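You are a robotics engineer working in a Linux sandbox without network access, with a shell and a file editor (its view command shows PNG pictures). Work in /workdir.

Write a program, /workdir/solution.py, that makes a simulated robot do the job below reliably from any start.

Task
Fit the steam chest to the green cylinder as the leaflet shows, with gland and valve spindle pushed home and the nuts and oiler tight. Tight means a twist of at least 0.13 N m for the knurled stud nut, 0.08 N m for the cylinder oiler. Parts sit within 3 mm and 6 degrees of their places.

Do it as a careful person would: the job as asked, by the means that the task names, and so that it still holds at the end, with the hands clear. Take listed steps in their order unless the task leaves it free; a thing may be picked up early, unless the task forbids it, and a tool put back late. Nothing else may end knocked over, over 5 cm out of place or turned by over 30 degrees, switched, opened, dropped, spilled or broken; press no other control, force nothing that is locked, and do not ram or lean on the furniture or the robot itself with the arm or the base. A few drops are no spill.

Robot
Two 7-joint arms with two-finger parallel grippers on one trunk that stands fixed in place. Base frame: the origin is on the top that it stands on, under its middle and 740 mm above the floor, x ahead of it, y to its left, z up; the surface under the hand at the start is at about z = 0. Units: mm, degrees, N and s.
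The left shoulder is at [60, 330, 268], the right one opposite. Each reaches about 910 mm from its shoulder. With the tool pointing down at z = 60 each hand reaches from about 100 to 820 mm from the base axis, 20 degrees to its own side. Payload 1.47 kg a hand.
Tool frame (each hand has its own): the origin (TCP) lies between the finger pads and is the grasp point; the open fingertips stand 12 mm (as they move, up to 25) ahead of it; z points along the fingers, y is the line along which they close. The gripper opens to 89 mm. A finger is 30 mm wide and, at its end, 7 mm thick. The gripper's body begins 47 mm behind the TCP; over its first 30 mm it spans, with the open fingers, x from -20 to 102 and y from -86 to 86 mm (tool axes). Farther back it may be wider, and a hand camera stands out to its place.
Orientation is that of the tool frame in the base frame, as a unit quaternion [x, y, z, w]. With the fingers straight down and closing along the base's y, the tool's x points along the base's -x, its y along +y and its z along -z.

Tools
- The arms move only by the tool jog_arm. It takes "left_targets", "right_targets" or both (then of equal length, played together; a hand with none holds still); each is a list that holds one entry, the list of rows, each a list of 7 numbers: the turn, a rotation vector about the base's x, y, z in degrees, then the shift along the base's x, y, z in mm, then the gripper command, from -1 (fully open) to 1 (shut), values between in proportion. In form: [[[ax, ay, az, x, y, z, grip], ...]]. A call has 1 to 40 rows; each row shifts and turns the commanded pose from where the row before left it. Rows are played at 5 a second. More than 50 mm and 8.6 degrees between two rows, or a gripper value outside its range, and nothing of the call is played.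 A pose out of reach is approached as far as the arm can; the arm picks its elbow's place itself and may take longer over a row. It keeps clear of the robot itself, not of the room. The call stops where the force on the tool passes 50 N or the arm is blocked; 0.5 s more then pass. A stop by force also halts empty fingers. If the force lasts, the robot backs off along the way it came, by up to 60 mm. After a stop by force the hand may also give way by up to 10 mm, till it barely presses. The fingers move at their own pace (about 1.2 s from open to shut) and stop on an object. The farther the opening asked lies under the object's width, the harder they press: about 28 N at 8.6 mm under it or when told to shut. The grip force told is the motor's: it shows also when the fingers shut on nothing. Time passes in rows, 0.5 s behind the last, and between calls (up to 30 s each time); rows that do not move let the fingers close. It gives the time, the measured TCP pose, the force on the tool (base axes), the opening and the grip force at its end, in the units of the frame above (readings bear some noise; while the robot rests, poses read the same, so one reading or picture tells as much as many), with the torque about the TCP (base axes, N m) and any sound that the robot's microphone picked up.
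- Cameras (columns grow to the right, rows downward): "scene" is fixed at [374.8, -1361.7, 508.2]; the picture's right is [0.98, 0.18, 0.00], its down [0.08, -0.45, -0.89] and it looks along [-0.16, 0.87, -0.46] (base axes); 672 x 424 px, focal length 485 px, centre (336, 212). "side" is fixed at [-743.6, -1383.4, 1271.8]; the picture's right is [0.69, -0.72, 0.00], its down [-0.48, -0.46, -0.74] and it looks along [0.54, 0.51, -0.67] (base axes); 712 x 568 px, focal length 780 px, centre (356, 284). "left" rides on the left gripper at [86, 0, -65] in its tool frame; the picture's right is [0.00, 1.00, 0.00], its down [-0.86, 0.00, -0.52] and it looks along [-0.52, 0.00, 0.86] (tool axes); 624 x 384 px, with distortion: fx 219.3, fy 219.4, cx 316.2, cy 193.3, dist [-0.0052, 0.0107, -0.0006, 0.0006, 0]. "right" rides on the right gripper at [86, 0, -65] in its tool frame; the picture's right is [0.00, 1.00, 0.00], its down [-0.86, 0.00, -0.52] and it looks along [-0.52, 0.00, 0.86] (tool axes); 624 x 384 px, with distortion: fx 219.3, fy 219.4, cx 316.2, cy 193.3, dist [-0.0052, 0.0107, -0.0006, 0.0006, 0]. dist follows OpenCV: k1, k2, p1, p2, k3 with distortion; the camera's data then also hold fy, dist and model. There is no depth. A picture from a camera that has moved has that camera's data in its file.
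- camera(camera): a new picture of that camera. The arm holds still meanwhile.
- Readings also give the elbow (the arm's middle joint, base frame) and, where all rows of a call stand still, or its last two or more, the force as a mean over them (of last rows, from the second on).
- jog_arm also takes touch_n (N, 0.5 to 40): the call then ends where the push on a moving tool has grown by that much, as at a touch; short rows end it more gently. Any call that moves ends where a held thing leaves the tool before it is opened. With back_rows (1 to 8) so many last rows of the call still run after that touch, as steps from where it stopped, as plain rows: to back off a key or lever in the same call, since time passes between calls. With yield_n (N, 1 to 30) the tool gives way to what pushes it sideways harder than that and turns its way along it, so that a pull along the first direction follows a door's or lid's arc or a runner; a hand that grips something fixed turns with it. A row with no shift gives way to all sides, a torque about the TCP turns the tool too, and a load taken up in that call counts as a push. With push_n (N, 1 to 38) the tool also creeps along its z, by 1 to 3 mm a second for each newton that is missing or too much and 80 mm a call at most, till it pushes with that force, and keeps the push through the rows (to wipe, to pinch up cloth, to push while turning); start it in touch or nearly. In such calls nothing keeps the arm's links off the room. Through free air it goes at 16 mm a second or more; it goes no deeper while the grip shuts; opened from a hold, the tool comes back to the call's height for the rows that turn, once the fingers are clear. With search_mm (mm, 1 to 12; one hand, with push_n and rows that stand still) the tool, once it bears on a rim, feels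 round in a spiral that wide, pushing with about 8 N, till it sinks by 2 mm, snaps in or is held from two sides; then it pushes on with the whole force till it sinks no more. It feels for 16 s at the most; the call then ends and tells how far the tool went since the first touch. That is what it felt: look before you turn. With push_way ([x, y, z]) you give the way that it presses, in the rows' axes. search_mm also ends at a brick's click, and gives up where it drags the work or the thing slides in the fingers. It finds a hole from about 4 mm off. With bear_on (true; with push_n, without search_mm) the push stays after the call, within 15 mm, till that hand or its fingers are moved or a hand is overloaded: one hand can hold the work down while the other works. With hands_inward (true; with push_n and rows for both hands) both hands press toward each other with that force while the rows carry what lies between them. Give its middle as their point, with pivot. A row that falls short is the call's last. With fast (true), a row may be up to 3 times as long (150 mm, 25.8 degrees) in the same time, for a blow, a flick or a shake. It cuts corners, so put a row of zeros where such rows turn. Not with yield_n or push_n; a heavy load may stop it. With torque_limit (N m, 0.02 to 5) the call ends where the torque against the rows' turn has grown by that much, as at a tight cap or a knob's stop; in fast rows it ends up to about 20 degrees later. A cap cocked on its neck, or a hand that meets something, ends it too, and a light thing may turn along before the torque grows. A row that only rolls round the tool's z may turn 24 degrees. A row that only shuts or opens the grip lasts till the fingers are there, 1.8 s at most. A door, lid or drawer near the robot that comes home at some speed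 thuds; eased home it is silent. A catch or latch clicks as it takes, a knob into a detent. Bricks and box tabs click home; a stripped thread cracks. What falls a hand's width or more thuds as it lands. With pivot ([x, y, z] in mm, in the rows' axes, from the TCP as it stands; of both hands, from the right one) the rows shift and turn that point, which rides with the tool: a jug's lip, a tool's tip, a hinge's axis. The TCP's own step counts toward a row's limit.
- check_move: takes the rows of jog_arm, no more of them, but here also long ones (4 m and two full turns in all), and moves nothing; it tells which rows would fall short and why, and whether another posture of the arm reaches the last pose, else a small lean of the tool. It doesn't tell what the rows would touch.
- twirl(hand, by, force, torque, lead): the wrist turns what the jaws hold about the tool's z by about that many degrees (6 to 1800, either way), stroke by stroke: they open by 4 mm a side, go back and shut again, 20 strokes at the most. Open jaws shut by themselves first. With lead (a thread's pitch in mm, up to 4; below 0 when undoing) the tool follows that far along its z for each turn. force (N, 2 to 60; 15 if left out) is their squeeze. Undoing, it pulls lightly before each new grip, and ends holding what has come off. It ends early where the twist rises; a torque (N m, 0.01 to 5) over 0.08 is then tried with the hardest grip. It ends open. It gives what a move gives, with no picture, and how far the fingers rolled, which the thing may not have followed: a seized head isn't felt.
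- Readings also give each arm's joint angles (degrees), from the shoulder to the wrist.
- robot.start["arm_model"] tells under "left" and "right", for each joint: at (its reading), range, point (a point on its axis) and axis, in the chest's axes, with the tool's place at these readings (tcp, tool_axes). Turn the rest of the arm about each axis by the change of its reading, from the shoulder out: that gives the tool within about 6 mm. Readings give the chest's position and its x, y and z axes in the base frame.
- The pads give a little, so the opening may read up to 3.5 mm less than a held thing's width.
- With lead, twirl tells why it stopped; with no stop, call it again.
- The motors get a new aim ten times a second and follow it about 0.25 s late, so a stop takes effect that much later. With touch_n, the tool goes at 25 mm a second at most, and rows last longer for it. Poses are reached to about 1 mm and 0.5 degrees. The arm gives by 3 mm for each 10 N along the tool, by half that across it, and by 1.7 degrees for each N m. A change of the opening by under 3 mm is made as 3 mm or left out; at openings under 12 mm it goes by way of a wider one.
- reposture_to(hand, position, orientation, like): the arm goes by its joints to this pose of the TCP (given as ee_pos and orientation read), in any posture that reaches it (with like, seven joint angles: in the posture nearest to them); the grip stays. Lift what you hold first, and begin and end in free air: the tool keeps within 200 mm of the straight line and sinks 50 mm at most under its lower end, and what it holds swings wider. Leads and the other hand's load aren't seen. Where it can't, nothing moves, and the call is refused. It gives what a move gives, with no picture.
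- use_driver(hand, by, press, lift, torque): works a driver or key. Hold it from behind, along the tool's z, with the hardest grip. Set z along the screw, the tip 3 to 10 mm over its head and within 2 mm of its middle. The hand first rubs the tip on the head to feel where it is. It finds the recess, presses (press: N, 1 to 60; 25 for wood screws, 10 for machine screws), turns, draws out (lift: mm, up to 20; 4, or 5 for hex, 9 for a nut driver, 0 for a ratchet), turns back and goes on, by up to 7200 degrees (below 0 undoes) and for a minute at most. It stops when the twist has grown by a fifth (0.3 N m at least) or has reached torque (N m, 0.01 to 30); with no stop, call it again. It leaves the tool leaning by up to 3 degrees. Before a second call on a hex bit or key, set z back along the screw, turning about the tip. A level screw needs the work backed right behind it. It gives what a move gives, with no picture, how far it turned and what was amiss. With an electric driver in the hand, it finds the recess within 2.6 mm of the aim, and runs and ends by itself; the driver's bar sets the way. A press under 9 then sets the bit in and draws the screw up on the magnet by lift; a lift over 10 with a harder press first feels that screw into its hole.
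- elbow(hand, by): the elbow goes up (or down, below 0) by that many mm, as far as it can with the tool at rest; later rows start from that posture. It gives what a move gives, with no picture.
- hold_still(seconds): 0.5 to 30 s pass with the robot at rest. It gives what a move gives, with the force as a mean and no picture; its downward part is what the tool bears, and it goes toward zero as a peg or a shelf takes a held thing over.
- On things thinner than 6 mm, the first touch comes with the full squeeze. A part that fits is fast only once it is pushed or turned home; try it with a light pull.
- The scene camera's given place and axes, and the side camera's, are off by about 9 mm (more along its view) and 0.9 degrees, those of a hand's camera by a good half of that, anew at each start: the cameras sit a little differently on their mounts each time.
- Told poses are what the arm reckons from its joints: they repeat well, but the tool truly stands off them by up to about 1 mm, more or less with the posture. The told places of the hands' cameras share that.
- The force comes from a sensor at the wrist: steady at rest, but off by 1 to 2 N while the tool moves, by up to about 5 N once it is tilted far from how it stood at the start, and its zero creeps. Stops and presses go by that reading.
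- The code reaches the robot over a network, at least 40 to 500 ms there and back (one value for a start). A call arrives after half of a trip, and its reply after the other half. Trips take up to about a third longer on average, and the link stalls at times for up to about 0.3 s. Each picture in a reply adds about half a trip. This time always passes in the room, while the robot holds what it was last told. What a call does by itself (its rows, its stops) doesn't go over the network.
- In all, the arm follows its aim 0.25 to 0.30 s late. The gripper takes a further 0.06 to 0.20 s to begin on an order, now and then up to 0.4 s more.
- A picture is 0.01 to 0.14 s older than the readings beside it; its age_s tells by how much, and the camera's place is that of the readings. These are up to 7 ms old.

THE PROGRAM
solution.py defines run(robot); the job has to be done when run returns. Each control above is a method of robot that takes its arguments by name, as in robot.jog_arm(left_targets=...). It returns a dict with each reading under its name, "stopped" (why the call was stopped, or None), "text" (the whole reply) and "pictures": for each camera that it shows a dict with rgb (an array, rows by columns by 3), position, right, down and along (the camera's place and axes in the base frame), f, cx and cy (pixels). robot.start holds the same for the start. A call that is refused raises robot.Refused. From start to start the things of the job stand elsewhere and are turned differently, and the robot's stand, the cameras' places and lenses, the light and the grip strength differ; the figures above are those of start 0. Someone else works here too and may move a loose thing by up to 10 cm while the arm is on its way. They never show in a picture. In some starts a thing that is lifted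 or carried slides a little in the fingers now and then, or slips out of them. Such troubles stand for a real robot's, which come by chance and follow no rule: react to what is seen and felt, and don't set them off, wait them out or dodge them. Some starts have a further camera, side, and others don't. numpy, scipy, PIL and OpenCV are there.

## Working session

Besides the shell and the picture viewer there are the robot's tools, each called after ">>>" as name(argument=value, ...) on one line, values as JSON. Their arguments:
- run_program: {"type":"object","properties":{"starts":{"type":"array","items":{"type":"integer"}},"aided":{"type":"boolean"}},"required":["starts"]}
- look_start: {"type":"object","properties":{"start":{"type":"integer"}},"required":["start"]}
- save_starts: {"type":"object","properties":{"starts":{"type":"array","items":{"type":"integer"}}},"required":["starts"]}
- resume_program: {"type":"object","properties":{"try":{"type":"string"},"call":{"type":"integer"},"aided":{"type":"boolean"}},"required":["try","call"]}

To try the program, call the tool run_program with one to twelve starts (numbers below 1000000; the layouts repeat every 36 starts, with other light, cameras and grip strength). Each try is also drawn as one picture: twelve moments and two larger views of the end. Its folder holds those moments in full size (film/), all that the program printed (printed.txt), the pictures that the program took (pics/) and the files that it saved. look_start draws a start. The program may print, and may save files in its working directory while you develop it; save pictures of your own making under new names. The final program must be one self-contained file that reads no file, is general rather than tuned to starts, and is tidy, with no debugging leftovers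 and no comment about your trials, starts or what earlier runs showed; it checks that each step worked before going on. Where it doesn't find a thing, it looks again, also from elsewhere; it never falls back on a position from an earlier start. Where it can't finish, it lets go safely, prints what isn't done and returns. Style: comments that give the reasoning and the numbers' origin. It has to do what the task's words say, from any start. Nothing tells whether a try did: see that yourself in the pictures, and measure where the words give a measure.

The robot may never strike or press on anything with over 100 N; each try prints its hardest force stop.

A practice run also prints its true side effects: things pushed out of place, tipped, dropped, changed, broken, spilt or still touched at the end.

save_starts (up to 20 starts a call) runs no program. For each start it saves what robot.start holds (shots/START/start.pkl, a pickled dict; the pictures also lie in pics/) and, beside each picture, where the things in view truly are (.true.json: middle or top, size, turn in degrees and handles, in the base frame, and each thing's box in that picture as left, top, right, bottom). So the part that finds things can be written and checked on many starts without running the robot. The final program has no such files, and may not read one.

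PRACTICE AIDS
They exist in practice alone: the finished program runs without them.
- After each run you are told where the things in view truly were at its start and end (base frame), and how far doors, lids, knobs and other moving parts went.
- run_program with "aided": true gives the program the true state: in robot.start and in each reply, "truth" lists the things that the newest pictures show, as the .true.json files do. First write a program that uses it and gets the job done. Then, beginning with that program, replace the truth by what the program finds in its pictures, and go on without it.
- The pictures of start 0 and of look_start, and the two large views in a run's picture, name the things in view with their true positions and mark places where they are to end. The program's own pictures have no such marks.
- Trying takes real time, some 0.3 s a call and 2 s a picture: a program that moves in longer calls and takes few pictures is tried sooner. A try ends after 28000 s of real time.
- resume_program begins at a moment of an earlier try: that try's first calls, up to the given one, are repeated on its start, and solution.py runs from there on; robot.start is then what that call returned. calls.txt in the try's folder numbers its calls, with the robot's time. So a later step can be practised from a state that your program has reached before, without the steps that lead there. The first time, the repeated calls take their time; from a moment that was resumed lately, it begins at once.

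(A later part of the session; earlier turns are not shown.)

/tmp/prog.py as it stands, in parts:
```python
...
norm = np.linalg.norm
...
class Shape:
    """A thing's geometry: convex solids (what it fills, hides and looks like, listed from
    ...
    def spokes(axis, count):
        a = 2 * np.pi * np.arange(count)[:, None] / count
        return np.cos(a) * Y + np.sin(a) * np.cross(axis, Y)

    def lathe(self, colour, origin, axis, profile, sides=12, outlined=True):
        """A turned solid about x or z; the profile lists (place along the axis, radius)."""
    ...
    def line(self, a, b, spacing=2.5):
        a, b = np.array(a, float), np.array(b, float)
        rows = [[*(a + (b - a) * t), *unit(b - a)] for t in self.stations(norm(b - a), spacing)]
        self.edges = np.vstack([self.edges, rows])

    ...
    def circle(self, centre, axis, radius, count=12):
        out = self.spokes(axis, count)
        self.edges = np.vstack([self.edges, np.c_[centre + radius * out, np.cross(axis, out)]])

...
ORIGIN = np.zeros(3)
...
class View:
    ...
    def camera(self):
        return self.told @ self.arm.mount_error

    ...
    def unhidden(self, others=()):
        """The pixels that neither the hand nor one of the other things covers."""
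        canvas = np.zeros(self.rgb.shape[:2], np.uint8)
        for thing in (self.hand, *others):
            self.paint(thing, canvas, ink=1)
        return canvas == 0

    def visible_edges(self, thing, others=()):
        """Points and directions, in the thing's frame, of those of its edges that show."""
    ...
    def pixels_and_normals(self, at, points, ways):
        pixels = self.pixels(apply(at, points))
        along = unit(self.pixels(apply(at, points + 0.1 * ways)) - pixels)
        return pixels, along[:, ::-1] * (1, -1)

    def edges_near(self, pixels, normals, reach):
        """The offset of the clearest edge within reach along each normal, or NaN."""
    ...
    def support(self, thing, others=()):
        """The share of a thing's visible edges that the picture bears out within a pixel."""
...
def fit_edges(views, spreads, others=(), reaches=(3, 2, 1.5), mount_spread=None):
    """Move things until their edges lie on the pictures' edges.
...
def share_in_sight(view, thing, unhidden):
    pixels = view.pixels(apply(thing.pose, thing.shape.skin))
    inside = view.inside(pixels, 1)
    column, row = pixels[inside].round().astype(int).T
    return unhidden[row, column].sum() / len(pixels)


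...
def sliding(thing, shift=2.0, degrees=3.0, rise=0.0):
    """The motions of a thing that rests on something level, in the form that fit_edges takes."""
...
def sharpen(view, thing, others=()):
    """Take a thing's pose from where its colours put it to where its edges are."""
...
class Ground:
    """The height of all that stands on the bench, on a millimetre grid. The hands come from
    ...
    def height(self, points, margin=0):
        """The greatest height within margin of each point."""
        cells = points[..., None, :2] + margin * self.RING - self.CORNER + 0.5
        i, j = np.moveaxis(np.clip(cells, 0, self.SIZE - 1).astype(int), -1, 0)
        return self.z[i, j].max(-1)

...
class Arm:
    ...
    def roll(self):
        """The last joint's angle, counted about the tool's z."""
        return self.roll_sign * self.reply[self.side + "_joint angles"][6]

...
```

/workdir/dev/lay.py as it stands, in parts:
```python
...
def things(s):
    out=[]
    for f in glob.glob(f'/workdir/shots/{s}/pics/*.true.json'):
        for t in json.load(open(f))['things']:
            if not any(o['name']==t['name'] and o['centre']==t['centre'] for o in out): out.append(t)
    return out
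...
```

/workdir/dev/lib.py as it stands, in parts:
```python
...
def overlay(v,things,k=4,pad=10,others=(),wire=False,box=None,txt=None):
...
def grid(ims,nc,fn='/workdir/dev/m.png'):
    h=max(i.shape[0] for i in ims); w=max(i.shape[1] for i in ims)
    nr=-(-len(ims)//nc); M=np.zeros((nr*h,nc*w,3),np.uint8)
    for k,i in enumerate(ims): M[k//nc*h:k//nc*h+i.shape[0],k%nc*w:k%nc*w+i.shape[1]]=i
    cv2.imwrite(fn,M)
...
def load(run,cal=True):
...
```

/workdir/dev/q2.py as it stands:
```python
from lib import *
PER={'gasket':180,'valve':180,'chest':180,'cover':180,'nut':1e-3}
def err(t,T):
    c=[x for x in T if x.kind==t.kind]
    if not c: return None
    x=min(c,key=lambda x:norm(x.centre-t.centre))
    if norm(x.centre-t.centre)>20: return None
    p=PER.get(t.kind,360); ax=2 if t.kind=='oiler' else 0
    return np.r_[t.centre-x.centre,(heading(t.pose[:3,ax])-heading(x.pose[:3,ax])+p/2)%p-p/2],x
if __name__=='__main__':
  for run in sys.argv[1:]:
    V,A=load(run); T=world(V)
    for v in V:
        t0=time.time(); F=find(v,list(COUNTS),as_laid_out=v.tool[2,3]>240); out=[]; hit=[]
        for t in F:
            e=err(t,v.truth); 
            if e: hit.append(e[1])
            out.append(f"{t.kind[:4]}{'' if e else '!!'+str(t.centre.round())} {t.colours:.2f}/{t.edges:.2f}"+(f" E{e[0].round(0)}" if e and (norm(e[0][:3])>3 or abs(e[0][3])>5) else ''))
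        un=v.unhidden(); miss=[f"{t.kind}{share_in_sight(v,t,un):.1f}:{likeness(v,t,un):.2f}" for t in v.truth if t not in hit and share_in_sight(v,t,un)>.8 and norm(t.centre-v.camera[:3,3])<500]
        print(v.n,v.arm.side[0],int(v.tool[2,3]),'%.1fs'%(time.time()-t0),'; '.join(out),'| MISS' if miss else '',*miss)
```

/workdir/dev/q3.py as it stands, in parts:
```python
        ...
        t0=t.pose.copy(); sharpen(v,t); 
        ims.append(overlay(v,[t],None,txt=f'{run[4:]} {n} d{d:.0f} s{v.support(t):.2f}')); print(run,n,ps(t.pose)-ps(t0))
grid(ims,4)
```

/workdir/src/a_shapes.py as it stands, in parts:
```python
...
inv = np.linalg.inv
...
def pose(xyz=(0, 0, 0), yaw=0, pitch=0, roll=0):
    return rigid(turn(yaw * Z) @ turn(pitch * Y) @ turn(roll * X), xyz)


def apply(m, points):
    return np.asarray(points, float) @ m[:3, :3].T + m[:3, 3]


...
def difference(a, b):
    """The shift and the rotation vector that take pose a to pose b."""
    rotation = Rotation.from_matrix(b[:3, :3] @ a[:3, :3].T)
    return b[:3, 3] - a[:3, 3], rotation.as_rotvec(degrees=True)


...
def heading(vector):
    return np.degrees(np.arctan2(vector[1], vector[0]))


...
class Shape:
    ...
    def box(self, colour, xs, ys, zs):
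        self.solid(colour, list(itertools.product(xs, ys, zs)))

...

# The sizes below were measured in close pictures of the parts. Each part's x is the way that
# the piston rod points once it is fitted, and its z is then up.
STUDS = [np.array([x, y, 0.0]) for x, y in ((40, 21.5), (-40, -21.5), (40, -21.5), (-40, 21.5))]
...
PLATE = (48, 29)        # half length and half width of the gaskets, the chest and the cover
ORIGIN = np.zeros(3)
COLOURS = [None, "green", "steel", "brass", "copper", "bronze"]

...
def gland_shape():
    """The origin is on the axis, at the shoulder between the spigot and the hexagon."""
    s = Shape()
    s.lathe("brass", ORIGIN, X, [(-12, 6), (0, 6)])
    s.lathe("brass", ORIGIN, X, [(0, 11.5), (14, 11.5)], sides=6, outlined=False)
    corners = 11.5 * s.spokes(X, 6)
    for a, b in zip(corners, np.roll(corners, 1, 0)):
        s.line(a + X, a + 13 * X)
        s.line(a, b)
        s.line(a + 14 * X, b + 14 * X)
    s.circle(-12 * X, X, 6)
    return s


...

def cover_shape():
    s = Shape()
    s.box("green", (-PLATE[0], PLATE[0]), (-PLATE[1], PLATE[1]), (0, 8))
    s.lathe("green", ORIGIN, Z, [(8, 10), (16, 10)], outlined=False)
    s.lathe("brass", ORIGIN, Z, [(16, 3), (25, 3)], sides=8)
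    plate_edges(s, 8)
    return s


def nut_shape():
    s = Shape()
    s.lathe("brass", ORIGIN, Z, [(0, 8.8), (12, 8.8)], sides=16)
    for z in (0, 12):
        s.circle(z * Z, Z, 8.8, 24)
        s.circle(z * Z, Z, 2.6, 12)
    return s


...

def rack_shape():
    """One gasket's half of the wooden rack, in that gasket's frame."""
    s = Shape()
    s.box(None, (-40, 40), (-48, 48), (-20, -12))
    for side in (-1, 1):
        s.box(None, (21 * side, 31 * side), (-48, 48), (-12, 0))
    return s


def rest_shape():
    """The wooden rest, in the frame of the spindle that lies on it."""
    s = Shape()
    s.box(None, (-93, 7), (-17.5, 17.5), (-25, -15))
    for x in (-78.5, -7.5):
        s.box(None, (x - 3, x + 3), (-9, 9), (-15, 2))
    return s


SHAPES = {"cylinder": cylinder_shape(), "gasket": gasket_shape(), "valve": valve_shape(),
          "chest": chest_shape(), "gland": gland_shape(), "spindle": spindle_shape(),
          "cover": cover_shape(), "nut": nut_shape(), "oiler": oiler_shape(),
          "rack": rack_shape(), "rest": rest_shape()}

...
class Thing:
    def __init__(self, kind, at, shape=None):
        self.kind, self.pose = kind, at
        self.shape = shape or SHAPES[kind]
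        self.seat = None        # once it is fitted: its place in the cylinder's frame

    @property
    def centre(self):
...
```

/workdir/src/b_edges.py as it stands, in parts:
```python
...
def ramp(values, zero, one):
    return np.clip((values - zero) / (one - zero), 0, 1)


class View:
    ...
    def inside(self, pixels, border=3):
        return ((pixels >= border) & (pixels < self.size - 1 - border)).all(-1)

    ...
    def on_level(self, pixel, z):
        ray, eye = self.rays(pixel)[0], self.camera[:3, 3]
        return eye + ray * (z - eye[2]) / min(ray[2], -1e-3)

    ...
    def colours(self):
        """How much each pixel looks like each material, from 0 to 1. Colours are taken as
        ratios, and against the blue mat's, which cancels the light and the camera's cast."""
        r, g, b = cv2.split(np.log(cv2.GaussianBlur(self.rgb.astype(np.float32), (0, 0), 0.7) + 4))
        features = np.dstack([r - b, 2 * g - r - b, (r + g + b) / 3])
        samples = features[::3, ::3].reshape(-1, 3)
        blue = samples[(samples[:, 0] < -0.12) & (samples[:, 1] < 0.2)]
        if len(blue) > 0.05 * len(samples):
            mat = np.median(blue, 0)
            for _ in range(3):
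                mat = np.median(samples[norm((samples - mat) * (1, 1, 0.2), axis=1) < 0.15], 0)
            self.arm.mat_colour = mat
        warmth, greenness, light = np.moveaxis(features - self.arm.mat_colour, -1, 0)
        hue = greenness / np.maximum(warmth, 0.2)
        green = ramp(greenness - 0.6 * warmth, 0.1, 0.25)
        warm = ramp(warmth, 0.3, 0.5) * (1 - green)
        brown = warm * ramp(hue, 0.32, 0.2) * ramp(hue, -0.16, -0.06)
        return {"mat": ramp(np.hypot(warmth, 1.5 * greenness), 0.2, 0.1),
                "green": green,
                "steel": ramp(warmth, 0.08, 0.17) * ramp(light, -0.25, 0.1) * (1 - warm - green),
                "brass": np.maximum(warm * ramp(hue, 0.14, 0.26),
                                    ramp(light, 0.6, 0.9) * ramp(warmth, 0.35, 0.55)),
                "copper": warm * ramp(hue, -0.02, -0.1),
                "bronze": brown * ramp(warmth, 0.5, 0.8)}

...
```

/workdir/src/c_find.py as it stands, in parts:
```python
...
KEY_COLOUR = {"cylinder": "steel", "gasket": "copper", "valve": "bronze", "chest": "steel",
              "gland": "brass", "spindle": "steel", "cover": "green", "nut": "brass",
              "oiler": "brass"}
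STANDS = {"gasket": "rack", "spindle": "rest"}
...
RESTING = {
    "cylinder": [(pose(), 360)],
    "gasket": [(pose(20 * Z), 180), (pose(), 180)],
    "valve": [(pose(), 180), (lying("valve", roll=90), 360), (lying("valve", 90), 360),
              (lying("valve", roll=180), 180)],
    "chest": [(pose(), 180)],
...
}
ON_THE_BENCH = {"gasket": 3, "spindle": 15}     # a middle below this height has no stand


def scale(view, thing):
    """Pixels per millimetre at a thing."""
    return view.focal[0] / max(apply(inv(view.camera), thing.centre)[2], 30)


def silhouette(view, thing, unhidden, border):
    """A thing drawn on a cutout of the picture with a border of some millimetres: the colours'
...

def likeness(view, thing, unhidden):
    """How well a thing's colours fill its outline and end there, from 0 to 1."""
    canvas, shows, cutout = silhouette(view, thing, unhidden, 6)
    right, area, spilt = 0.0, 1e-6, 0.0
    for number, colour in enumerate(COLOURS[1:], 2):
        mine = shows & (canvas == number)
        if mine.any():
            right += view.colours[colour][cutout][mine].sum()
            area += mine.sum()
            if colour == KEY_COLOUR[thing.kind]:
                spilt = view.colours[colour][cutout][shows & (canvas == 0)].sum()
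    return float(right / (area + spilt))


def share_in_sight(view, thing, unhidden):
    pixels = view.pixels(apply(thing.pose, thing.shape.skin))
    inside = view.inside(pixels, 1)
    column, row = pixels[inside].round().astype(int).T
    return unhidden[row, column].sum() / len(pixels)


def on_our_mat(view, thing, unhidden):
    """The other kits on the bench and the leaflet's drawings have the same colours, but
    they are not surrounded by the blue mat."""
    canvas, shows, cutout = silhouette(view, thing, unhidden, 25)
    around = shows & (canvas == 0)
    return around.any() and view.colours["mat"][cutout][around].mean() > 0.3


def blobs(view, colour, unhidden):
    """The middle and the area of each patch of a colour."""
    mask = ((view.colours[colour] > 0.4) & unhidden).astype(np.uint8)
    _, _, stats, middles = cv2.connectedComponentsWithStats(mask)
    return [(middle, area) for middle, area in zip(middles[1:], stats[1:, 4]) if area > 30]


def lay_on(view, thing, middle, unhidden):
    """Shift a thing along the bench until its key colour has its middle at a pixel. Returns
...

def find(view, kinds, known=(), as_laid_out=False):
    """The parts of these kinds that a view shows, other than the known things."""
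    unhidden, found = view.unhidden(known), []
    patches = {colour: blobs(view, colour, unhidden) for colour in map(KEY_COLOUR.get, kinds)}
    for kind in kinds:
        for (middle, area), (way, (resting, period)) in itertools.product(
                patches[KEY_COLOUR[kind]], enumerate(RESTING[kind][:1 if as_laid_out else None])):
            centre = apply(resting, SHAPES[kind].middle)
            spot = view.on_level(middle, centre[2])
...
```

View /workdir/dev/m.png

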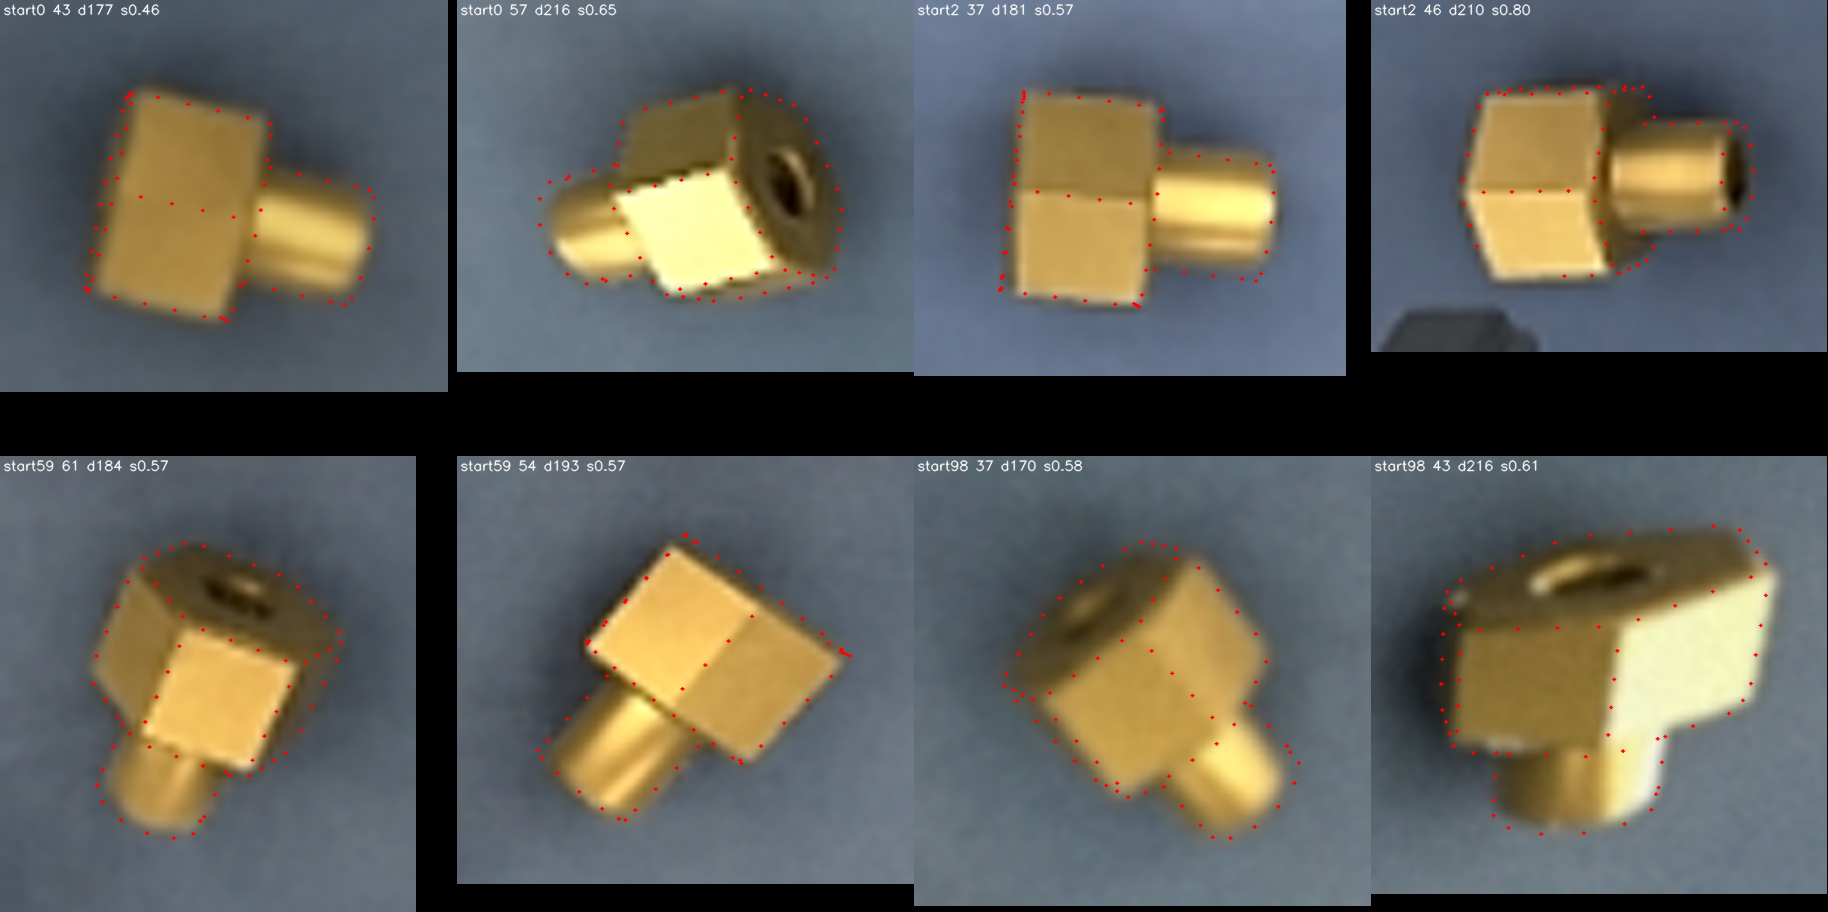

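```bash
cd /workdir/dev && cat > q4.py <<'E'
from lib import *
def gland(p):
    s = Shape()
    s.lathe("brass", ORIGIN, X, [(-p['L'], p['r']-p['cr']),(-p['L']+p['c'], p['r']), (0, p['r'])])
    s.lathe("brass", ORIGIN, X, [(0, p['R']), (p['H'], p['R'])], sides=6, outlined=False)
    corners = p['R'] * s.spokes(X, 6)
    for a, b in zip(corners, np.roll(corners, 1, 0)):
        s.line(a + X, a + 12 * X); s.line(a, b,2.6); s.line(a + p['H'] * X, b + p['H'] * X,2.6)
    s.circle(-p['L'] * X, X, p['r']-p['cr']); s.circle(p['H']*X,X,p['h'],12)
    return s
def spindle(p):
    s = Shape()
    s.lathe("steel", ORIGIN, X, [(-p['L'], p['t']), (-p['L']+p['c'], p['r']), (0, p['r'])], sides=8)
    s.lathe("steel", ORIGIN, X, [(0, p['R']), (p['H'], p['R'])])
    for x in (0, p['H']): s.circle(x * X, X, p['R'], 24)
    s.circle(-p['L']*X,X,p['t'],8)
    return s
def nut(p):
    s = Shape()
    s.lathe("brass", ORIGIN, Z, [(0, p['R']), (12, p['R'])], sides=16)
    s.circle(0*Z,Z,p['r0'],24); s.circle(12*Z,Z,p['r1'],24); s.circle(12*Z,Z,p['h'],12)
    return s
def oiler(p):
    s = Shape()
    s.lathe("brass", ORIGIN, Z, [(0, p['s']), (p['a'], p['s']), (p['b'], p['R']), (p['c'], p['R'])])
    s.lathe("brass", ORIGIN, Z, [(p['c'], p['Q']), (p['d'], p['Q']), (p['e'], 4)])
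    s.lathe("brass", ORIGIN, Z, [(p['e'], p['k']), (p['f'], p['k'])], sides=8)
    for z, radius, count in ((0, p['s'], 16), (p['b'], p['R'], 24), (p['d'], p['Q'], 24), (p['f'], p['k'], 8)):
        s.circle(z * Z, Z, radius, count)
    return s
P={'gland':dict(L=12,r=6,cr=.8,c=2,R=11.5,H=14,h=3.8),'spindle':dict(L=104,t=.8,c=6,r=3,R=7.5,H=24),'nut':dict(R=8.8,r0=8.8,r1=8.8,h=2.6),'oiler':dict(s=6.5,a=9,b=14,R=12,c=28,Q=13,d=31,e=34,k=3,f=38)}
kind=sys.argv[1]; p=P[kind]; f=globals()[kind]; C=[]
for run in sys.argv[3:]:
    V,A=load(run)
    C+=[(norm(t.centre-v.camera[:3,3]),v,t) for v in V for t in v.truth if t.kind==kind and share_in_sight(v,t,v.unhidden())>.95]
C=sorted(C,key=lambda x:x[0])[:int(sys.argv[2])]; print([int(c[0]) for c in C])
for d,v,t in C: t.shape=f(p); sharpen(v,t)
def score(sh):
    o=[]
    for d,v,t in C:
        t.shape=sh; fit_edges([v],{t:sliding(t,1,2,0.0)},reaches=(1.5,)); pt,w=v.visible_edges(t); px,n=v.pixels_and_normals(t.pose,pt,w); e=v.edges_near(px,n,2); o.append(np.nan_to_num(np.exp(-(e/.7)**2)).mean())
    return np.mean(o)
best=score(f(p)); print(best)
for st in (.5,.25,.25,.12):
    for k in p:
        for sg in (-1,1):
            while True:
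                q=dict(p); q[k]=round(q[k]+sg*st,2)
                try: s=score(f(q))
                except Exception: break
                if s>best+3e-4: best=s; p=q
                else: break
    print(round(best,3),p)
for d,v,t in C: t.shape=f(p)
grid([overlay(v,[t],None,txt=f'd{d:.0f} s{v.support(t):.2f}') for d,v,t in C[:4]],4,f'/tmp/{kind}.png')
E
R="035_start0 035_start2 035_start59 035_start98"; (python q4.py gland 14 $R; python q4.py nut 12 $R) > /tmp/a.txt & (python q4.py spindle 10 $R; python q4.py oiler 12 $R) > /tmp/b.txt; wait; cat /tmp/a.txt /tmp/b.txt; python -c "
import cv2,numpy as np
I=[cv2.imread(f'/tmp/{k}.png') for k in ('spindle','oiler','nut')]
w=max(i.shape[1] for i in I); cv2.imwrite('m.png',cv2.resize(np.vstack([np.pad(i,((0,0),(0,w-i.shape[1]),(0,0))) for i in I]),None,fx=.9,fy=.9))"
```

```text
[170, 176, 180, 183, 192, 210, 215, 216, 229, 229, 234, 245, 255, 256]
0.5678581812612911
0.652 {'L': 11.5, 'r': 5.5, 'cr': 1.3, 'c': 2.0, 'R': 11.5, 'H': 14, 'h': 3.3}
0.661 {'L': 11.5, 'r': 5.5, 'cr': 1.05, 'c': 2.0, 'R': 11.5, 'H': 13.75, 'h': 3.3}
0.683 {'L': 11.75, 'r': 5.5, 'cr': 1.05, 'c': 1.75, 'R': 11.5, 'H': 13.25, 'h': 3.3}
0.71 {'L': 12.23, 'r': 5.5, 'cr': 1.05, 'c': 1.87, 'R': 11.5, 'H': 13.01, 'h': 3.3}
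[164, 187, 191, 204, 218, 225, 228, 229, 230, 230, 231, 232]
0.7334174467031619
0.901 {'R': 8.8, 'r0': 7.8, 'r1': 8.8, 'h': 2.6}
0.93 {'R': 8.55, 'r0': 7.8, 'r1': 8.8, 'h': 2.35}
0.93 {'R': 8.55, 'r0': 7.8, 'r1': 8.8, 'h': 2.35}
0.936 {'R': 8.67, 'r0': 7.8, 'r1': 8.8, 'h': 2.35}
[156, 164, 168, 170, 173, 217, 254, 258, 292, 308]
0.5073312489204296
0.623 {'L': 102.5, 't': -0.2, 'c': 6, 'r': 2.5, 'R': 7.5, 'H': 24.0}
0.636 {'L': 102.5, 't': -0.45, 'c': 6, 'r': 2.25, 'R': 7.25, 'H': 24.25}
0.639 {'L': 102.5, 't': -0.45, 'c': 5.5, 'r': 2.25, 'R': 7.25, 'H': 24.25}
0.643 {'L': 102.5, 't': -0.33, 'c': 5.5, 'r': 2.37, 'R': 7.25, 'H': 24.25}
[168, 174, 180, 182, 184, 186, 195, 219, 225, 226, 228, 237]
0.6204307835086001
0.697 {'s': 6.0, 'a': 10.0, 'b': 14, 'R': 11.5, 'c': 26.5, 'Q': 13, 'd': 31, 'e': 34, 'k': 2.5, 'f': 38}
0.731 {'s': 6.0, 'a': 10.0, 'b': 13.75, 'R': 11.75, 'c': 26.75, 'Q': 12.75, 'd': 30.75, 'e': 34, 'k': 2.0, 'f': 37.75}
0.735 {'s': 6.0, 'a': 9.75, 'b': 13.75, 'R': 11.75, 'c': 26.75, 'Q': 12.75, 'd': 30.75, 'e': 33.75, 'k': 1.5, 'f': 37.75}
0.737 {'s': 6.0, 'a': 9.63, 'b': 13.75, 'R': 11.75, 'c': 26.75, 'Q': 12.75, 'd': 30.87, 'e': 33.75, 'k': 1.5, 'f': 37.75}
```

View /workdir/dev/m.png

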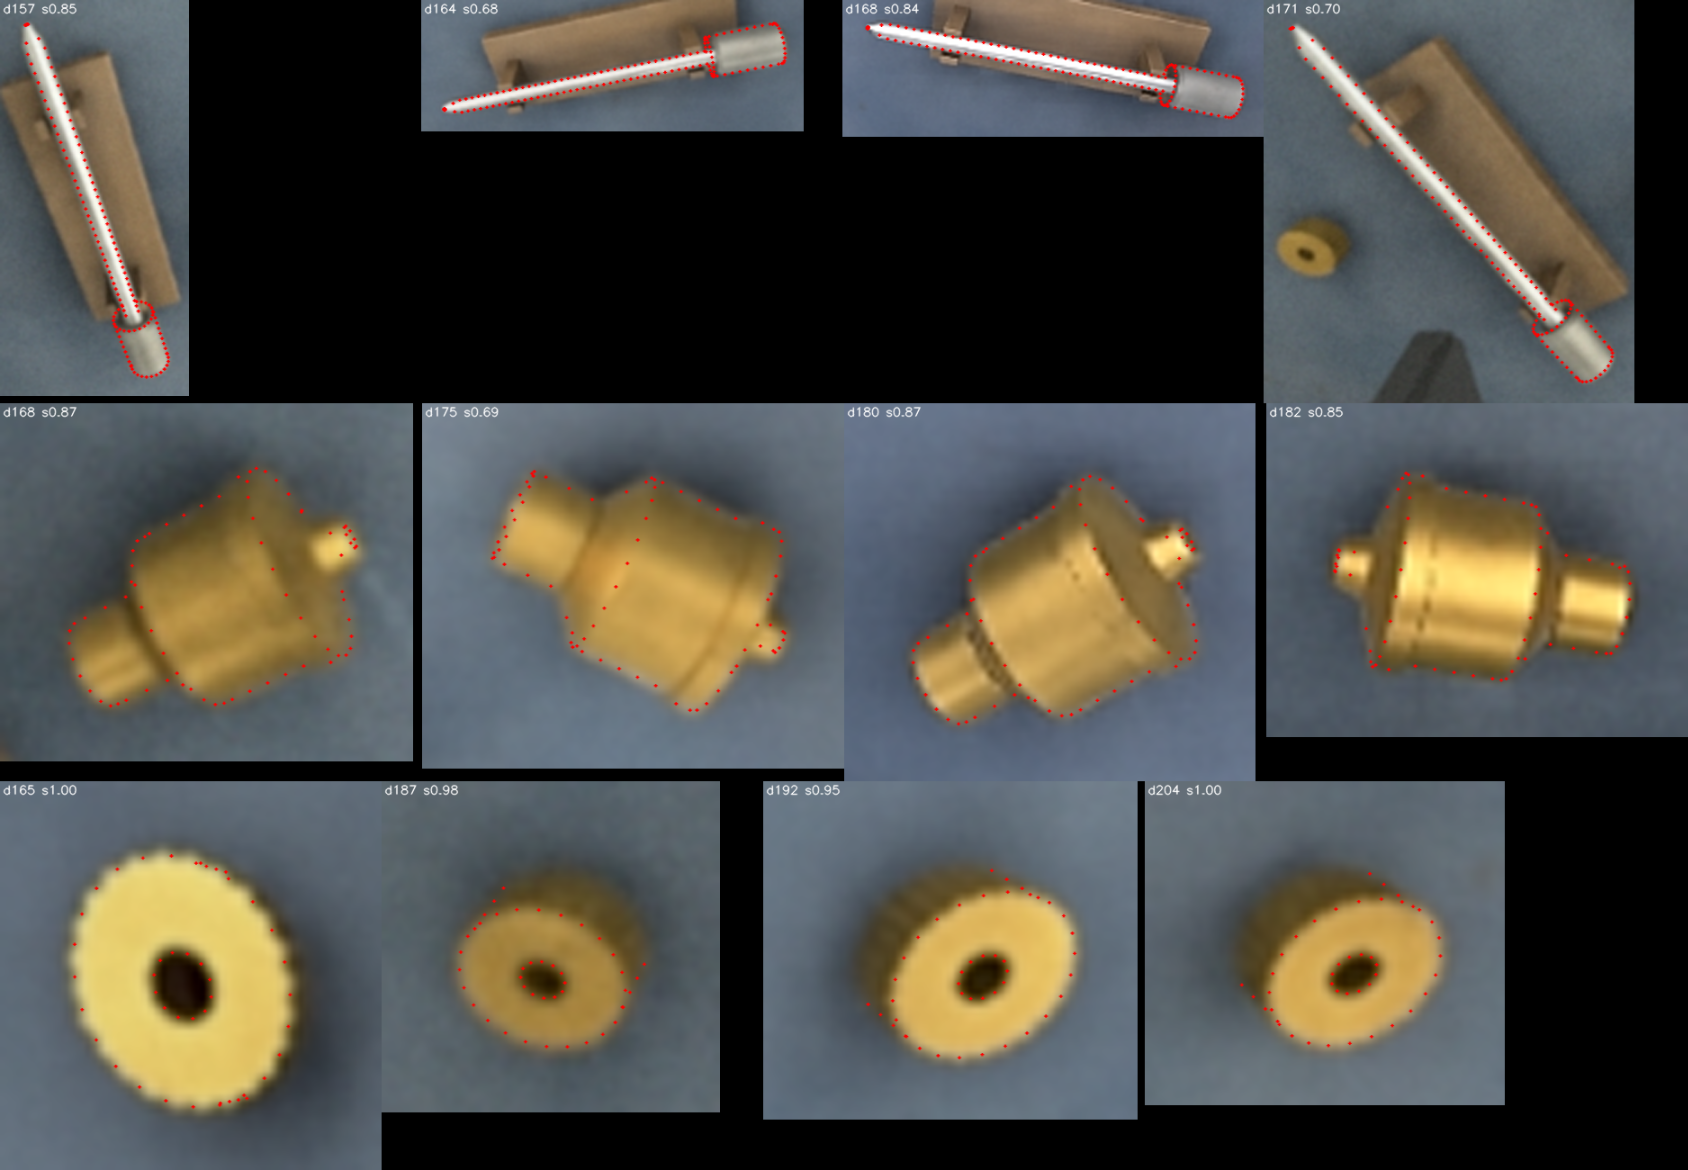

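```bash
cd /workdir && python - <<'E'
s=open('src/a_shapes.py').read()
s=s.replace('''# The sizes below were measured in close pictures of the parts. Each part's x is the way that
# the piston rod points once it is fitted, and its z is then up.''','''# The sizes below were measured in close pictures of the parts (where polished round ones look
# up to 1 mm thinner than they are). Each part's x is the way that the piston rod points once
# it is fitted, and its z is then up.''')
s=s.replace('COLOURS = [None, "green", "steel", "brass", "copper", "bronze"]','COLOURS = [None, "green", "steel", "brass", "copper", "bronze", "wood"]')
a=s.index('    s.lathe("brass", ORIGIN, X, [(-12, 6), (0, 6)])'); b=s.index('def cover_shape')
s=s[:a]+'''    s.lathe("brass", ORIGIN, X, [(-12, 4.6), (-10, 5.6), (0, 5.6)])
    s.lathe("brass", ORIGIN, X, [(0, 11.5), (13.4, 11.5)], sides=6, outlined=False)
    corners = 11.5 * s.spokes(X, 6)
    for a, b in zip(corners, np.roll(corners, 1, 0)):
        s.line(a + X, a + 12.4 * X)
        s.line(a, b)
        s.line(a + 13.4 * X, b + 13.4 * X)
    s.circle(-12 * X, X, 4.6)
    s.circle(13.4 * X, X, 3.3)
    return s


def spindle_shape():
    """The origin is on the axis, where the rod meets the head."""
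    s = Shape()
    s.lathe("steel", ORIGIN, X, [(-103, 0.6), (-97, 2.6), (0, 2.6)], sides=8)
    s.lathe("steel", ORIGIN, X, [(0, 7.3), (24, 7.3)])
    for x in (0, 24):
        s.circle(x * X, X, 7.3, 24)
    s.circle(-103 * X, X, 0.6, 8)
    return s


'''+s[b:]
a=s.index('    for z in (0, 12):\n        s.circle(z * Z, Z, 8.8'); b=s.index('def rack_shape')
s=s[:a]+'''    s.circle(12 * Z, Z, 8.8, 32)
    s.circle(12 * Z, Z, 2.4, 12)
    return s


def oiler_shape():
    """The origin is at the end of the stem, which screws on to the cover's nipple."""
    s = Shape()
    s.lathe("brass", ORIGIN, Z, [(0, 6), (9.7, 6), (13.8, 11.8), (27, 11.8)])
    s.lathe("brass", ORIGIN, Z, [(27, 12.8), (31, 12.8), (34, 4)])
    s.lathe("brass", ORIGIN, Z, [(34, 2.5), (38, 2.5)], sides=8)
    for z, radius, count in ((0, 6, 16), (13.8, 11.8, 24), (31, 12.8, 24), (38, 2.5, 8)):
        s.circle(z * Z, Z, radius, count)
    return s


'''+s[b:]
s=s.replace('s.box(None, (-40, 40), (-48, 48), (-20, -12))','s.box("wood", (-38, 38), (-48, 48), (-20, -12))').replace('s.box(None, (21 * side, 31 * side)','s.box("wood", (21 * side, 31 * side)').replace('s.box(None, (-93, 7)','s.box("wood", (-93, 7)').replace('s.box(None, (x - 3, x + 3), (-9, 9), (-15, 2))','s.box("wood", (x - 3, x + 3), (-9, 9), (-15, 2))')
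s=s.replace('''SHAPES = {"cylinder"''','''def column_shape():
    """An arm's column, or the pole between the two."""
    s = Shape()
    s.lathe(None, ORIGIN, Z, [(0, 52), (300, 52)], sides=16, outlined=False)
    return s


SHAPES = {"cylinder"''').replace('''"rest": rest_shape()}''','''"rest": rest_shape(), "column": column_shape()}''')
s=s.replace('''        self.seat = None        # once it is fitted: its place in the cylinder's frame
''','''        self.seat = None        # once it is fitted: its place in the cylinder's frame
        self.score = 0.0        # how well it matched the picture in which it was found
''')
open('src/a_shapes.py','w').write(s)
s=open('src/b_edges.py').read()
s=s.replace('''                "bronze": brown * ramp(warmth, 0.5, 0.8)}''','''                "bronze": brown * ramp(warmth, 0.5, 0.8),
                "wood": brown}''')
s=s.replace('green = ramp(greenness - 0.6 * warmth, 0.1, 0.25)','green = ramp(greenness - 0.6 * warmth, 0.06, 0.18)')
open('src/b_edges.py','w').write(s)

s=open('src/c_find.py').read()
s=s.replace('''ON_THE_BENCH = {"gasket": 3, "spindle": 15}     # a middle below this height has no stand
''','')
a=s.index('def likeness'); b=s.index('def share_in_sight')
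s=s[:a]+'''def likeness(view, thing, unhidden):
    """How well a thing's colours fill its outline and end there, from 0 to 1. Small patches
    count for more than their area, as it is they that tell one end from the other."""
    canvas, shows, cutout = silhouette(view, thing, unhidden, 6)
    total, weights = 0.0, 1e-6
    for number, colour in enumerate(COLOURS[1:], 2):
        mine = shows & (canvas == number)
        if mine.any():
            seen, area = view.colours[colour][cutout], mine.sum()
            spilt = seen[shows & (canvas == 0)].sum() * (colour == KEY_COLOUR.get(thing.kind))
            total += np.sqrt(area) * seen[mine].sum() / (area + spilt)
            weights += np.sqrt(area)
    return float(total / weights)


'''+s[b:]
a=s.index('def find(')
s=s[:a]+'''def stand_agrees(view, thing, known):
    """A gasket or the spindle lies raised if, and only if, there is wood under it."""
    if thing.kind not in STANDS:
        return True
    level = RESTING[thing.kind][0][0][2, 3]
    stand = Thing(STANDS[thing.kind], pose((*thing.pose[:2, 3], level), heading(thing.pose[:, 0])))
    return (likeness(view, stand, view.unhidden([thing, *known])) > 0.25) == on_stand(thing)


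def on_stand(thing):
    return thing.kind in STANDS and 15 < thing.pose[2, 3] < 30


def find(view, kinds, known=(), as_laid_out=False):
    """The parts of these kinds that a view shows, other than the known things. A true match
    scores 1.3 to 1.9 for colours and edges together; chance matches stay below."""
    unhidden, found = view.unhidden(known), []
    patches = {colour: blobs(view, colour, unhidden) for colour in map(KEY_COLOUR.get, kinds)}
    for kind in kinds:
        for (middle, area), (way, (resting, period)) in itertools.product(
                patches[KEY_COLOUR[kind]], enumerate(RESTING[kind][:1 if as_laid_out else None])):
            centre = apply(resting, SHAPES[kind].middle)
            spot = view.on_level(middle, centre[2])
            tries = [Thing(kind, pose(spot, yaw) @ pose(-centre) @ resting)
                     for yaw in range(0, period, 8 if kind == "spindle" else 15)]
            if norm(spot - view.camera[:3, 3]) > 520 \\
                    or not 0.35 < lay_on(view, tries[0], middle, unhidden) / area < 3.5:
                continue
            for thing in tries[1:]:
                lay_on(view, thing, middle, unhidden)
            tries.sort(key=lambda thing: -likeness(view, thing, unhidden))
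            if likeness(view, tries[0], unhidden) < 0.3 or not on_our_mat(view, tries[0], unhidden):
                continue
            # The colours of the likeliest may fit nearly as well when turned; the edges decide.
            turned = [t for t in tries if norm(difference(t.pose, tries[0].pose)[1]) > 50]
            for thing in [tries[0]] + turned[:1]:
                sharpen(view, thing, known)
                colours, edges = likeness(view, thing, unhidden), view.support(thing, known)
                thing.score = colours + edges - 0.05 * (way > 0)
                thing.colours, thing.edges = colours, edges
                if thing.score > 1.1 and edges > 0.35 and stand_agrees(view, thing, known) \\
                        and share_in_sight(view, thing, unhidden) > 0.6:
                    found.append(thing)
    return best_apart(found)


def overlap(a, b):
    """Whether one thing's middle lies within the other, or within 8 mm of it."""
    def within(thing, point):
        own, corners = apply(inv(thing.pose), point), thing.shape.corners
        return (own > corners.min(0) - 8).all() and (own < corners.max(0) + 8).all()
    return within(a, np.r_[b.centre[:2], a.centre[2]]) or within(b, np.r_[a.centre[:2], b.centre[2]])


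def best_apart(things):
    """Of things that claim the same spot, only the one with the best score. A piece of a large
    part can pass for a small part, so size counts too."""
    kept = []
    for thing in sorted(things, key=lambda t: -t.score - 0.004 * t.shape.radius):
        if not any(overlap(thing, other) for other in kept):
            kept.append(thing)
    return kept


def bore_end(view, chest, others=()):
    """1 if the view shows the chest's bore at its +x end, -1 if at the other, 0 if it can't
    tell. The bore is a grey patch, 12.4 mm wide, in one of the two green end faces."""
    eye = apply(inv(chest.pose), view.camera[:3, 3])
    end = np.sign(eye[0])
    middle = np.array([end * PLATE[0], 0, 13])
    if end * (eye - middle)[0] / norm(eye - middle) * scale(view, chest) < 0.35:
        return 0        # it would be under 4 pixels high
    unhidden, greens = view.unhidden([o for o in others if o is not chest]), []
    for ys in ((-3, 0, 3), (-16, -13, 13, 16)):
        pixels = view.pixels(apply(chest.pose, [middle + (0, y, z) for y in ys for z in (-2, 0, 2)]))
        column, row = np.clip(pixels.round().astype(int), 0, view.size - 1).T
        if not (view.inside(pixels).all() and unhidden[row, column].all()):
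            return 0
        greens.append(view.colours["green"][row, column].mean())
    if greens[1] < 0.7 or 0.45 < greens[0] < 0.85:
        return 0
    return int(end if greens[0] <= 0.45 else -end)


def map_the_rest(views, things):
    """Heights, on Ground's grid, of what stands on the bench besides the known things.

    Whatever no view shows as bare mat is taken to be an obstacle. Large ones ahead are the
    leaflets, which lean back from their front edge and rise by 1.4 mm for each millimetre;
    small ones are pieces of the other kits, up to 30 mm high."""
    cell = 5
    grid = np.moveaxis(np.indices(Ground.SIZE // cell), 0, -1) * cell + Ground.CORNER + cell / 2
    points = np.dstack([grid, np.zeros(grid.shape[:2])])
    bare, looked_at = np.zeros((2, *grid.shape[:2]), bool)
    for view in views:
        mats = (np.maximum(view.colours["mat"], view.colours["green"]) > 0.4).astype(np.uint8)
        _, labels, stats, _ = cv2.connectedComponentsWithStats(cv2.erode(mats, np.ones((3, 3))))
        mats = (labels > 0) & (stats[labels, 4] > 5000)     # not the leaflets' green drawings
        pixels = view.pixels(points)
        column, row = np.moveaxis(np.clip(pixels.round().astype(int), 0, view.size - 1), -1, 0)
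        shows = view.inside(pixels) & view.unhidden()[row, column] \\
            & (norm(points - view.camera[:3, 3], axis=2) < 640)
        looked_at |= shows
        bare |= shows & mats[row, column]
    known = (Ground(things).height(points) > 0).astype(np.uint8)
    covered = (looked_at & ~bare & (known == 0)).astype(np.uint8)
    leaflets = cv2.morphologyEx(covered, cv2.MORPH_OPEN, np.ones((16, 24))) * (grid[..., 0] > 280)
    heights = np.minimum(1.4 * cell * np.cumsum(np.maximum.accumulate(leaflets), 0), 200)
    # A part also hides a strip of mat beside it, which is no obstacle.
    pieces = cv2.morphologyEx(covered & ~cv2.dilate(known, np.ones((9, 9))), cv2.MORPH_OPEN,
                              np.ones((3, 3))) * (grid[..., 0] > 0)
    heights = np.maximum(cv2.dilate(heights, np.ones((3, 3))), 30 * pieces)
    return np.kron(heights, np.ones((cell, cell))).astype(np.float32)
'''
open('src/c_find.py','w').write(s)
E
cd dev && sed -i 's/F=find(v,list(COUNTS),as_laid_out=v.tool\[2,3\]>240)/K=[Thing("column",pose((x,y,0))) for x,y in ((60,330),(60,-330),(0,0))]; F=find(v,list(COUNTS),K,as_laid_out=v.tool[2,3]>240)/; s/un=v.unhidden(); miss=.*/un=v.unhidden(K); miss=[f"{t.kind}{share_in_sight(v,t,un):.1f}:{likeness(v,t,un):.2f}" for t in v.truth if t not in hit and share_in_sight(v,t,un)>.9 and norm(t.centre-v.camera[:3,3])<420]/' q2.py && python - <<'E'
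s=open('q2.py').read()
s=s.replace("""            out.append(f""","""            if e: ST.setdefault(t.kind,[]).append((t.colours,t.edges))
            if not e or norm(e[0][:3])>6 or abs(e[0][3])>8: out.append(f""").replace("        print(v.n,","        if out or miss: print(run[4:],v.n,").replace("if __name__","ST={}\nif __name__")
s+="  for k,x in ST.items(): print(k,len(x),np.percentile(x,[5,50],axis=0).T.ravel(),np.percentile(np.sum(x,1),[0,10,50]))\n"
open('q2.py','w').write(s)
E
python q2.py 035_start0 035_start2 > /tmp/a.txt & python q2.py 035_start59 035_start98 > /tmp/b.txt; wait; cat /tmp/a.txt /tmp/b.txt
```

```text
start0 25 r 159 1.8s cyli!![ 296. -466.   64.] 0.75/0.85 | MISS cylinder1.0:0.78
start0 31 r 159 2.7s cyli!![ 296. -466.   64.] 0.91/0.79; spin 0.61/0.63 E[ 5. 13.  0. -1.] | MISS cylinder1.0:0.92
start0 49 r 94 2.1s  | MISS nut1.0:0.00
start0 57 l 121 1.7s  | MISS gasket1.0:0.43
start0 60 l 121 2.1s  | MISS gasket0.9:0.44
start2 8 l 249 1.1s gask 0.67/0.70 E[ 0.  7.  0. -1.] 
start2 16 r 250 1.2s  | MISS cylinder1.0:0.69
start2 34 r 94 0.6s  | MISS nut1.0:0.10
start2 37 r 94 2.5s  | MISS spindle1.0:0.54
start2 43 r 95 1.8s cyli!![ 258. -202.   64.] 0.82/0.49 | MISS chest1.0:0.20
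start2 46 r 95 1.8s  | MISS spindle1.0:0.38
start2 51 l 159 2.0s cyli!![ 295. -167.   64.] 0.87/0.87 | MISS cylinder1.0:0.85
start2 60 l 159 2.2s gask 0.71/0.62 E[-1. -7.  0.  0.] 
gasket 34 [0.69 0.9  0.72 0.95] [1.33 1.55 1.84]
cover 19 [0.66 0.85 0.81 0.99] [1.31 1.52 1.85]
gland 26 [0.84 0.9  0.57 0.77] [1.4  1.5  1.64]
cylinder 13 [0.74 0.87 0.72 0.8 ] [1.5  1.56 1.67]
chest 17 [0.66 0.74 0.98 1.  ] [1.64 1.67 1.73]
valve 19 [0.67 0.79 0.86 0.95] [1.51 1.56 1.73]
nut 42 [0.72 0.82 0.85 0.97] [1.36 1.68 1.79]
spindle 10 [0.61 0.73 0.59 0.75] [1.24 1.28 1.4 ]
oiler 15 [0.9  0.93 0.55 0.73] [1.44 1.51 1.66]
start59 16 r 249 1.2s  | MISS cylinder1.0:0.74
start59 22 r 249 0.8s nut!![  79. -824.    6.] 0.70/0.44 
start59 25 r 159 2.4s  | MISS chest1.0:0.57 cylinder1.0:0.85
start59 37 r 94 2.5s spin 0.57/0.60 E[ 0. 14.  0.  0.]; nut!![268. -36.   9.] 0.67/0.54 
start59 42 l 160 2.3s cyli!![297.  35.  64.] 0.78/0.88 | MISS cylinder1.0:0.79
start59 48 l 160 1.7s  | MISS chest1.0:0.68
start59 51 l 159 2.4s nut!![196.  64.   9.] 0.71/0.63 | MISS gland1.0:0.61
start59 58 l 94 1.0s nut!![202.  51.   9.] 0.70/0.48 
start59 67 l 95 2.8s  | MISS gland1.0:0.00 spindle0.9:0.63
start98 16 r 249 1.6s cyli!![296. 135.  64.] 0.76/0.73 
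start98 19 r 250 0.8s spin 0.54/0.63 E[-1.  8.  0.  0.] 
start98 22 r 160 2.2s nut 0.39/0.81 E[-6. -1.  3.  0.] | MISS nut1.0:0.22
start98 31 r 160 2.5s nut!![ 491. -178.    9.] 0.66/0.85; nut!![ 499. -196.    6.] 0.56/0.59 
start98 37 r 95 1.7s spin!![ 228. -143.    6.] 0.55/0.60 
start98 63 l 95 2.5s nut 0.28/0.88 E[15. -7.  3.  0.] | MISS nut1.0:0.00
cover 20 [0.75 0.86 0.91 0.99] [1.63 1.71 1.86]
cylinder 16 [0.8  0.87 0.61 0.78] [1.17 1.58 1.66]
gasket 32 [0.69 0.88 0.76 0.95] [1.39 1.58 1.81]
chest 12 [0.72 0.74 0.93 1.  ] [1.63 1.71 1.74]
gland 20 [0.83 0.9  0.64 0.77] [1.14 1.55 1.68]
oiler 22 [0.84 0.93 0.55 0.68] [1.37 1.43 1.59]
valve 16 [0.67 0.82 0.76 0.91] [1.33 1.59 1.72]
nut 70 [0.6  0.81 0.86 0.98] [1.17 1.58 1.79]
spindle 14 [0.53 0.67 0.58 0.73] [1.17 1.18 1.44]
```

```bash
cd /workdir/dev && cat > q5.py <<'E'
from lib import *
ims=[]; C={}
for a in sys.argv[1:]:
    run,n,kind=a.split(':'); run=run if '_' in run else '035_start'+run
    if run not in C: C[run]=load(run)[0]
    v=[v for v in C[run] if v.n==int(n)][0]; T=[t for t in v.truth if t.kind==kind]
    im=overlay(v,T,1,box=(0,0,624,384),txt=a); k=(v.colours[KEY_COLOUR[kind]]>.4).astype(np.uint8)
    cv2.drawContours(im,cv2.findContours(k,1,1)[0],-1,(0,255,255),1); ims.append(im)
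grid(ims,3)
E
python q5.py 2:16:cylinder 59:16:cylinder 59:25:chest 59:48:chest 0:57:gasket 2:37:spindle 98:31:nut 98:16:cylinder 59:67:spindle
```

```text
Traceback (most recent call last):
  File "/workdir/dev/q5.py", line 7, in <module>
    im=overlay(v,T,1,box=(0,0,624,384),txt=a); k=(v.colours[KEY_COLOUR[kind]]>.4).astype(np.uint8)
  File "/workdir/dev/lib.py", line 16, in overlay
    u=np.vstack(U); w=np.vstack(W)
ValueError: need at least one array to concatenate
```

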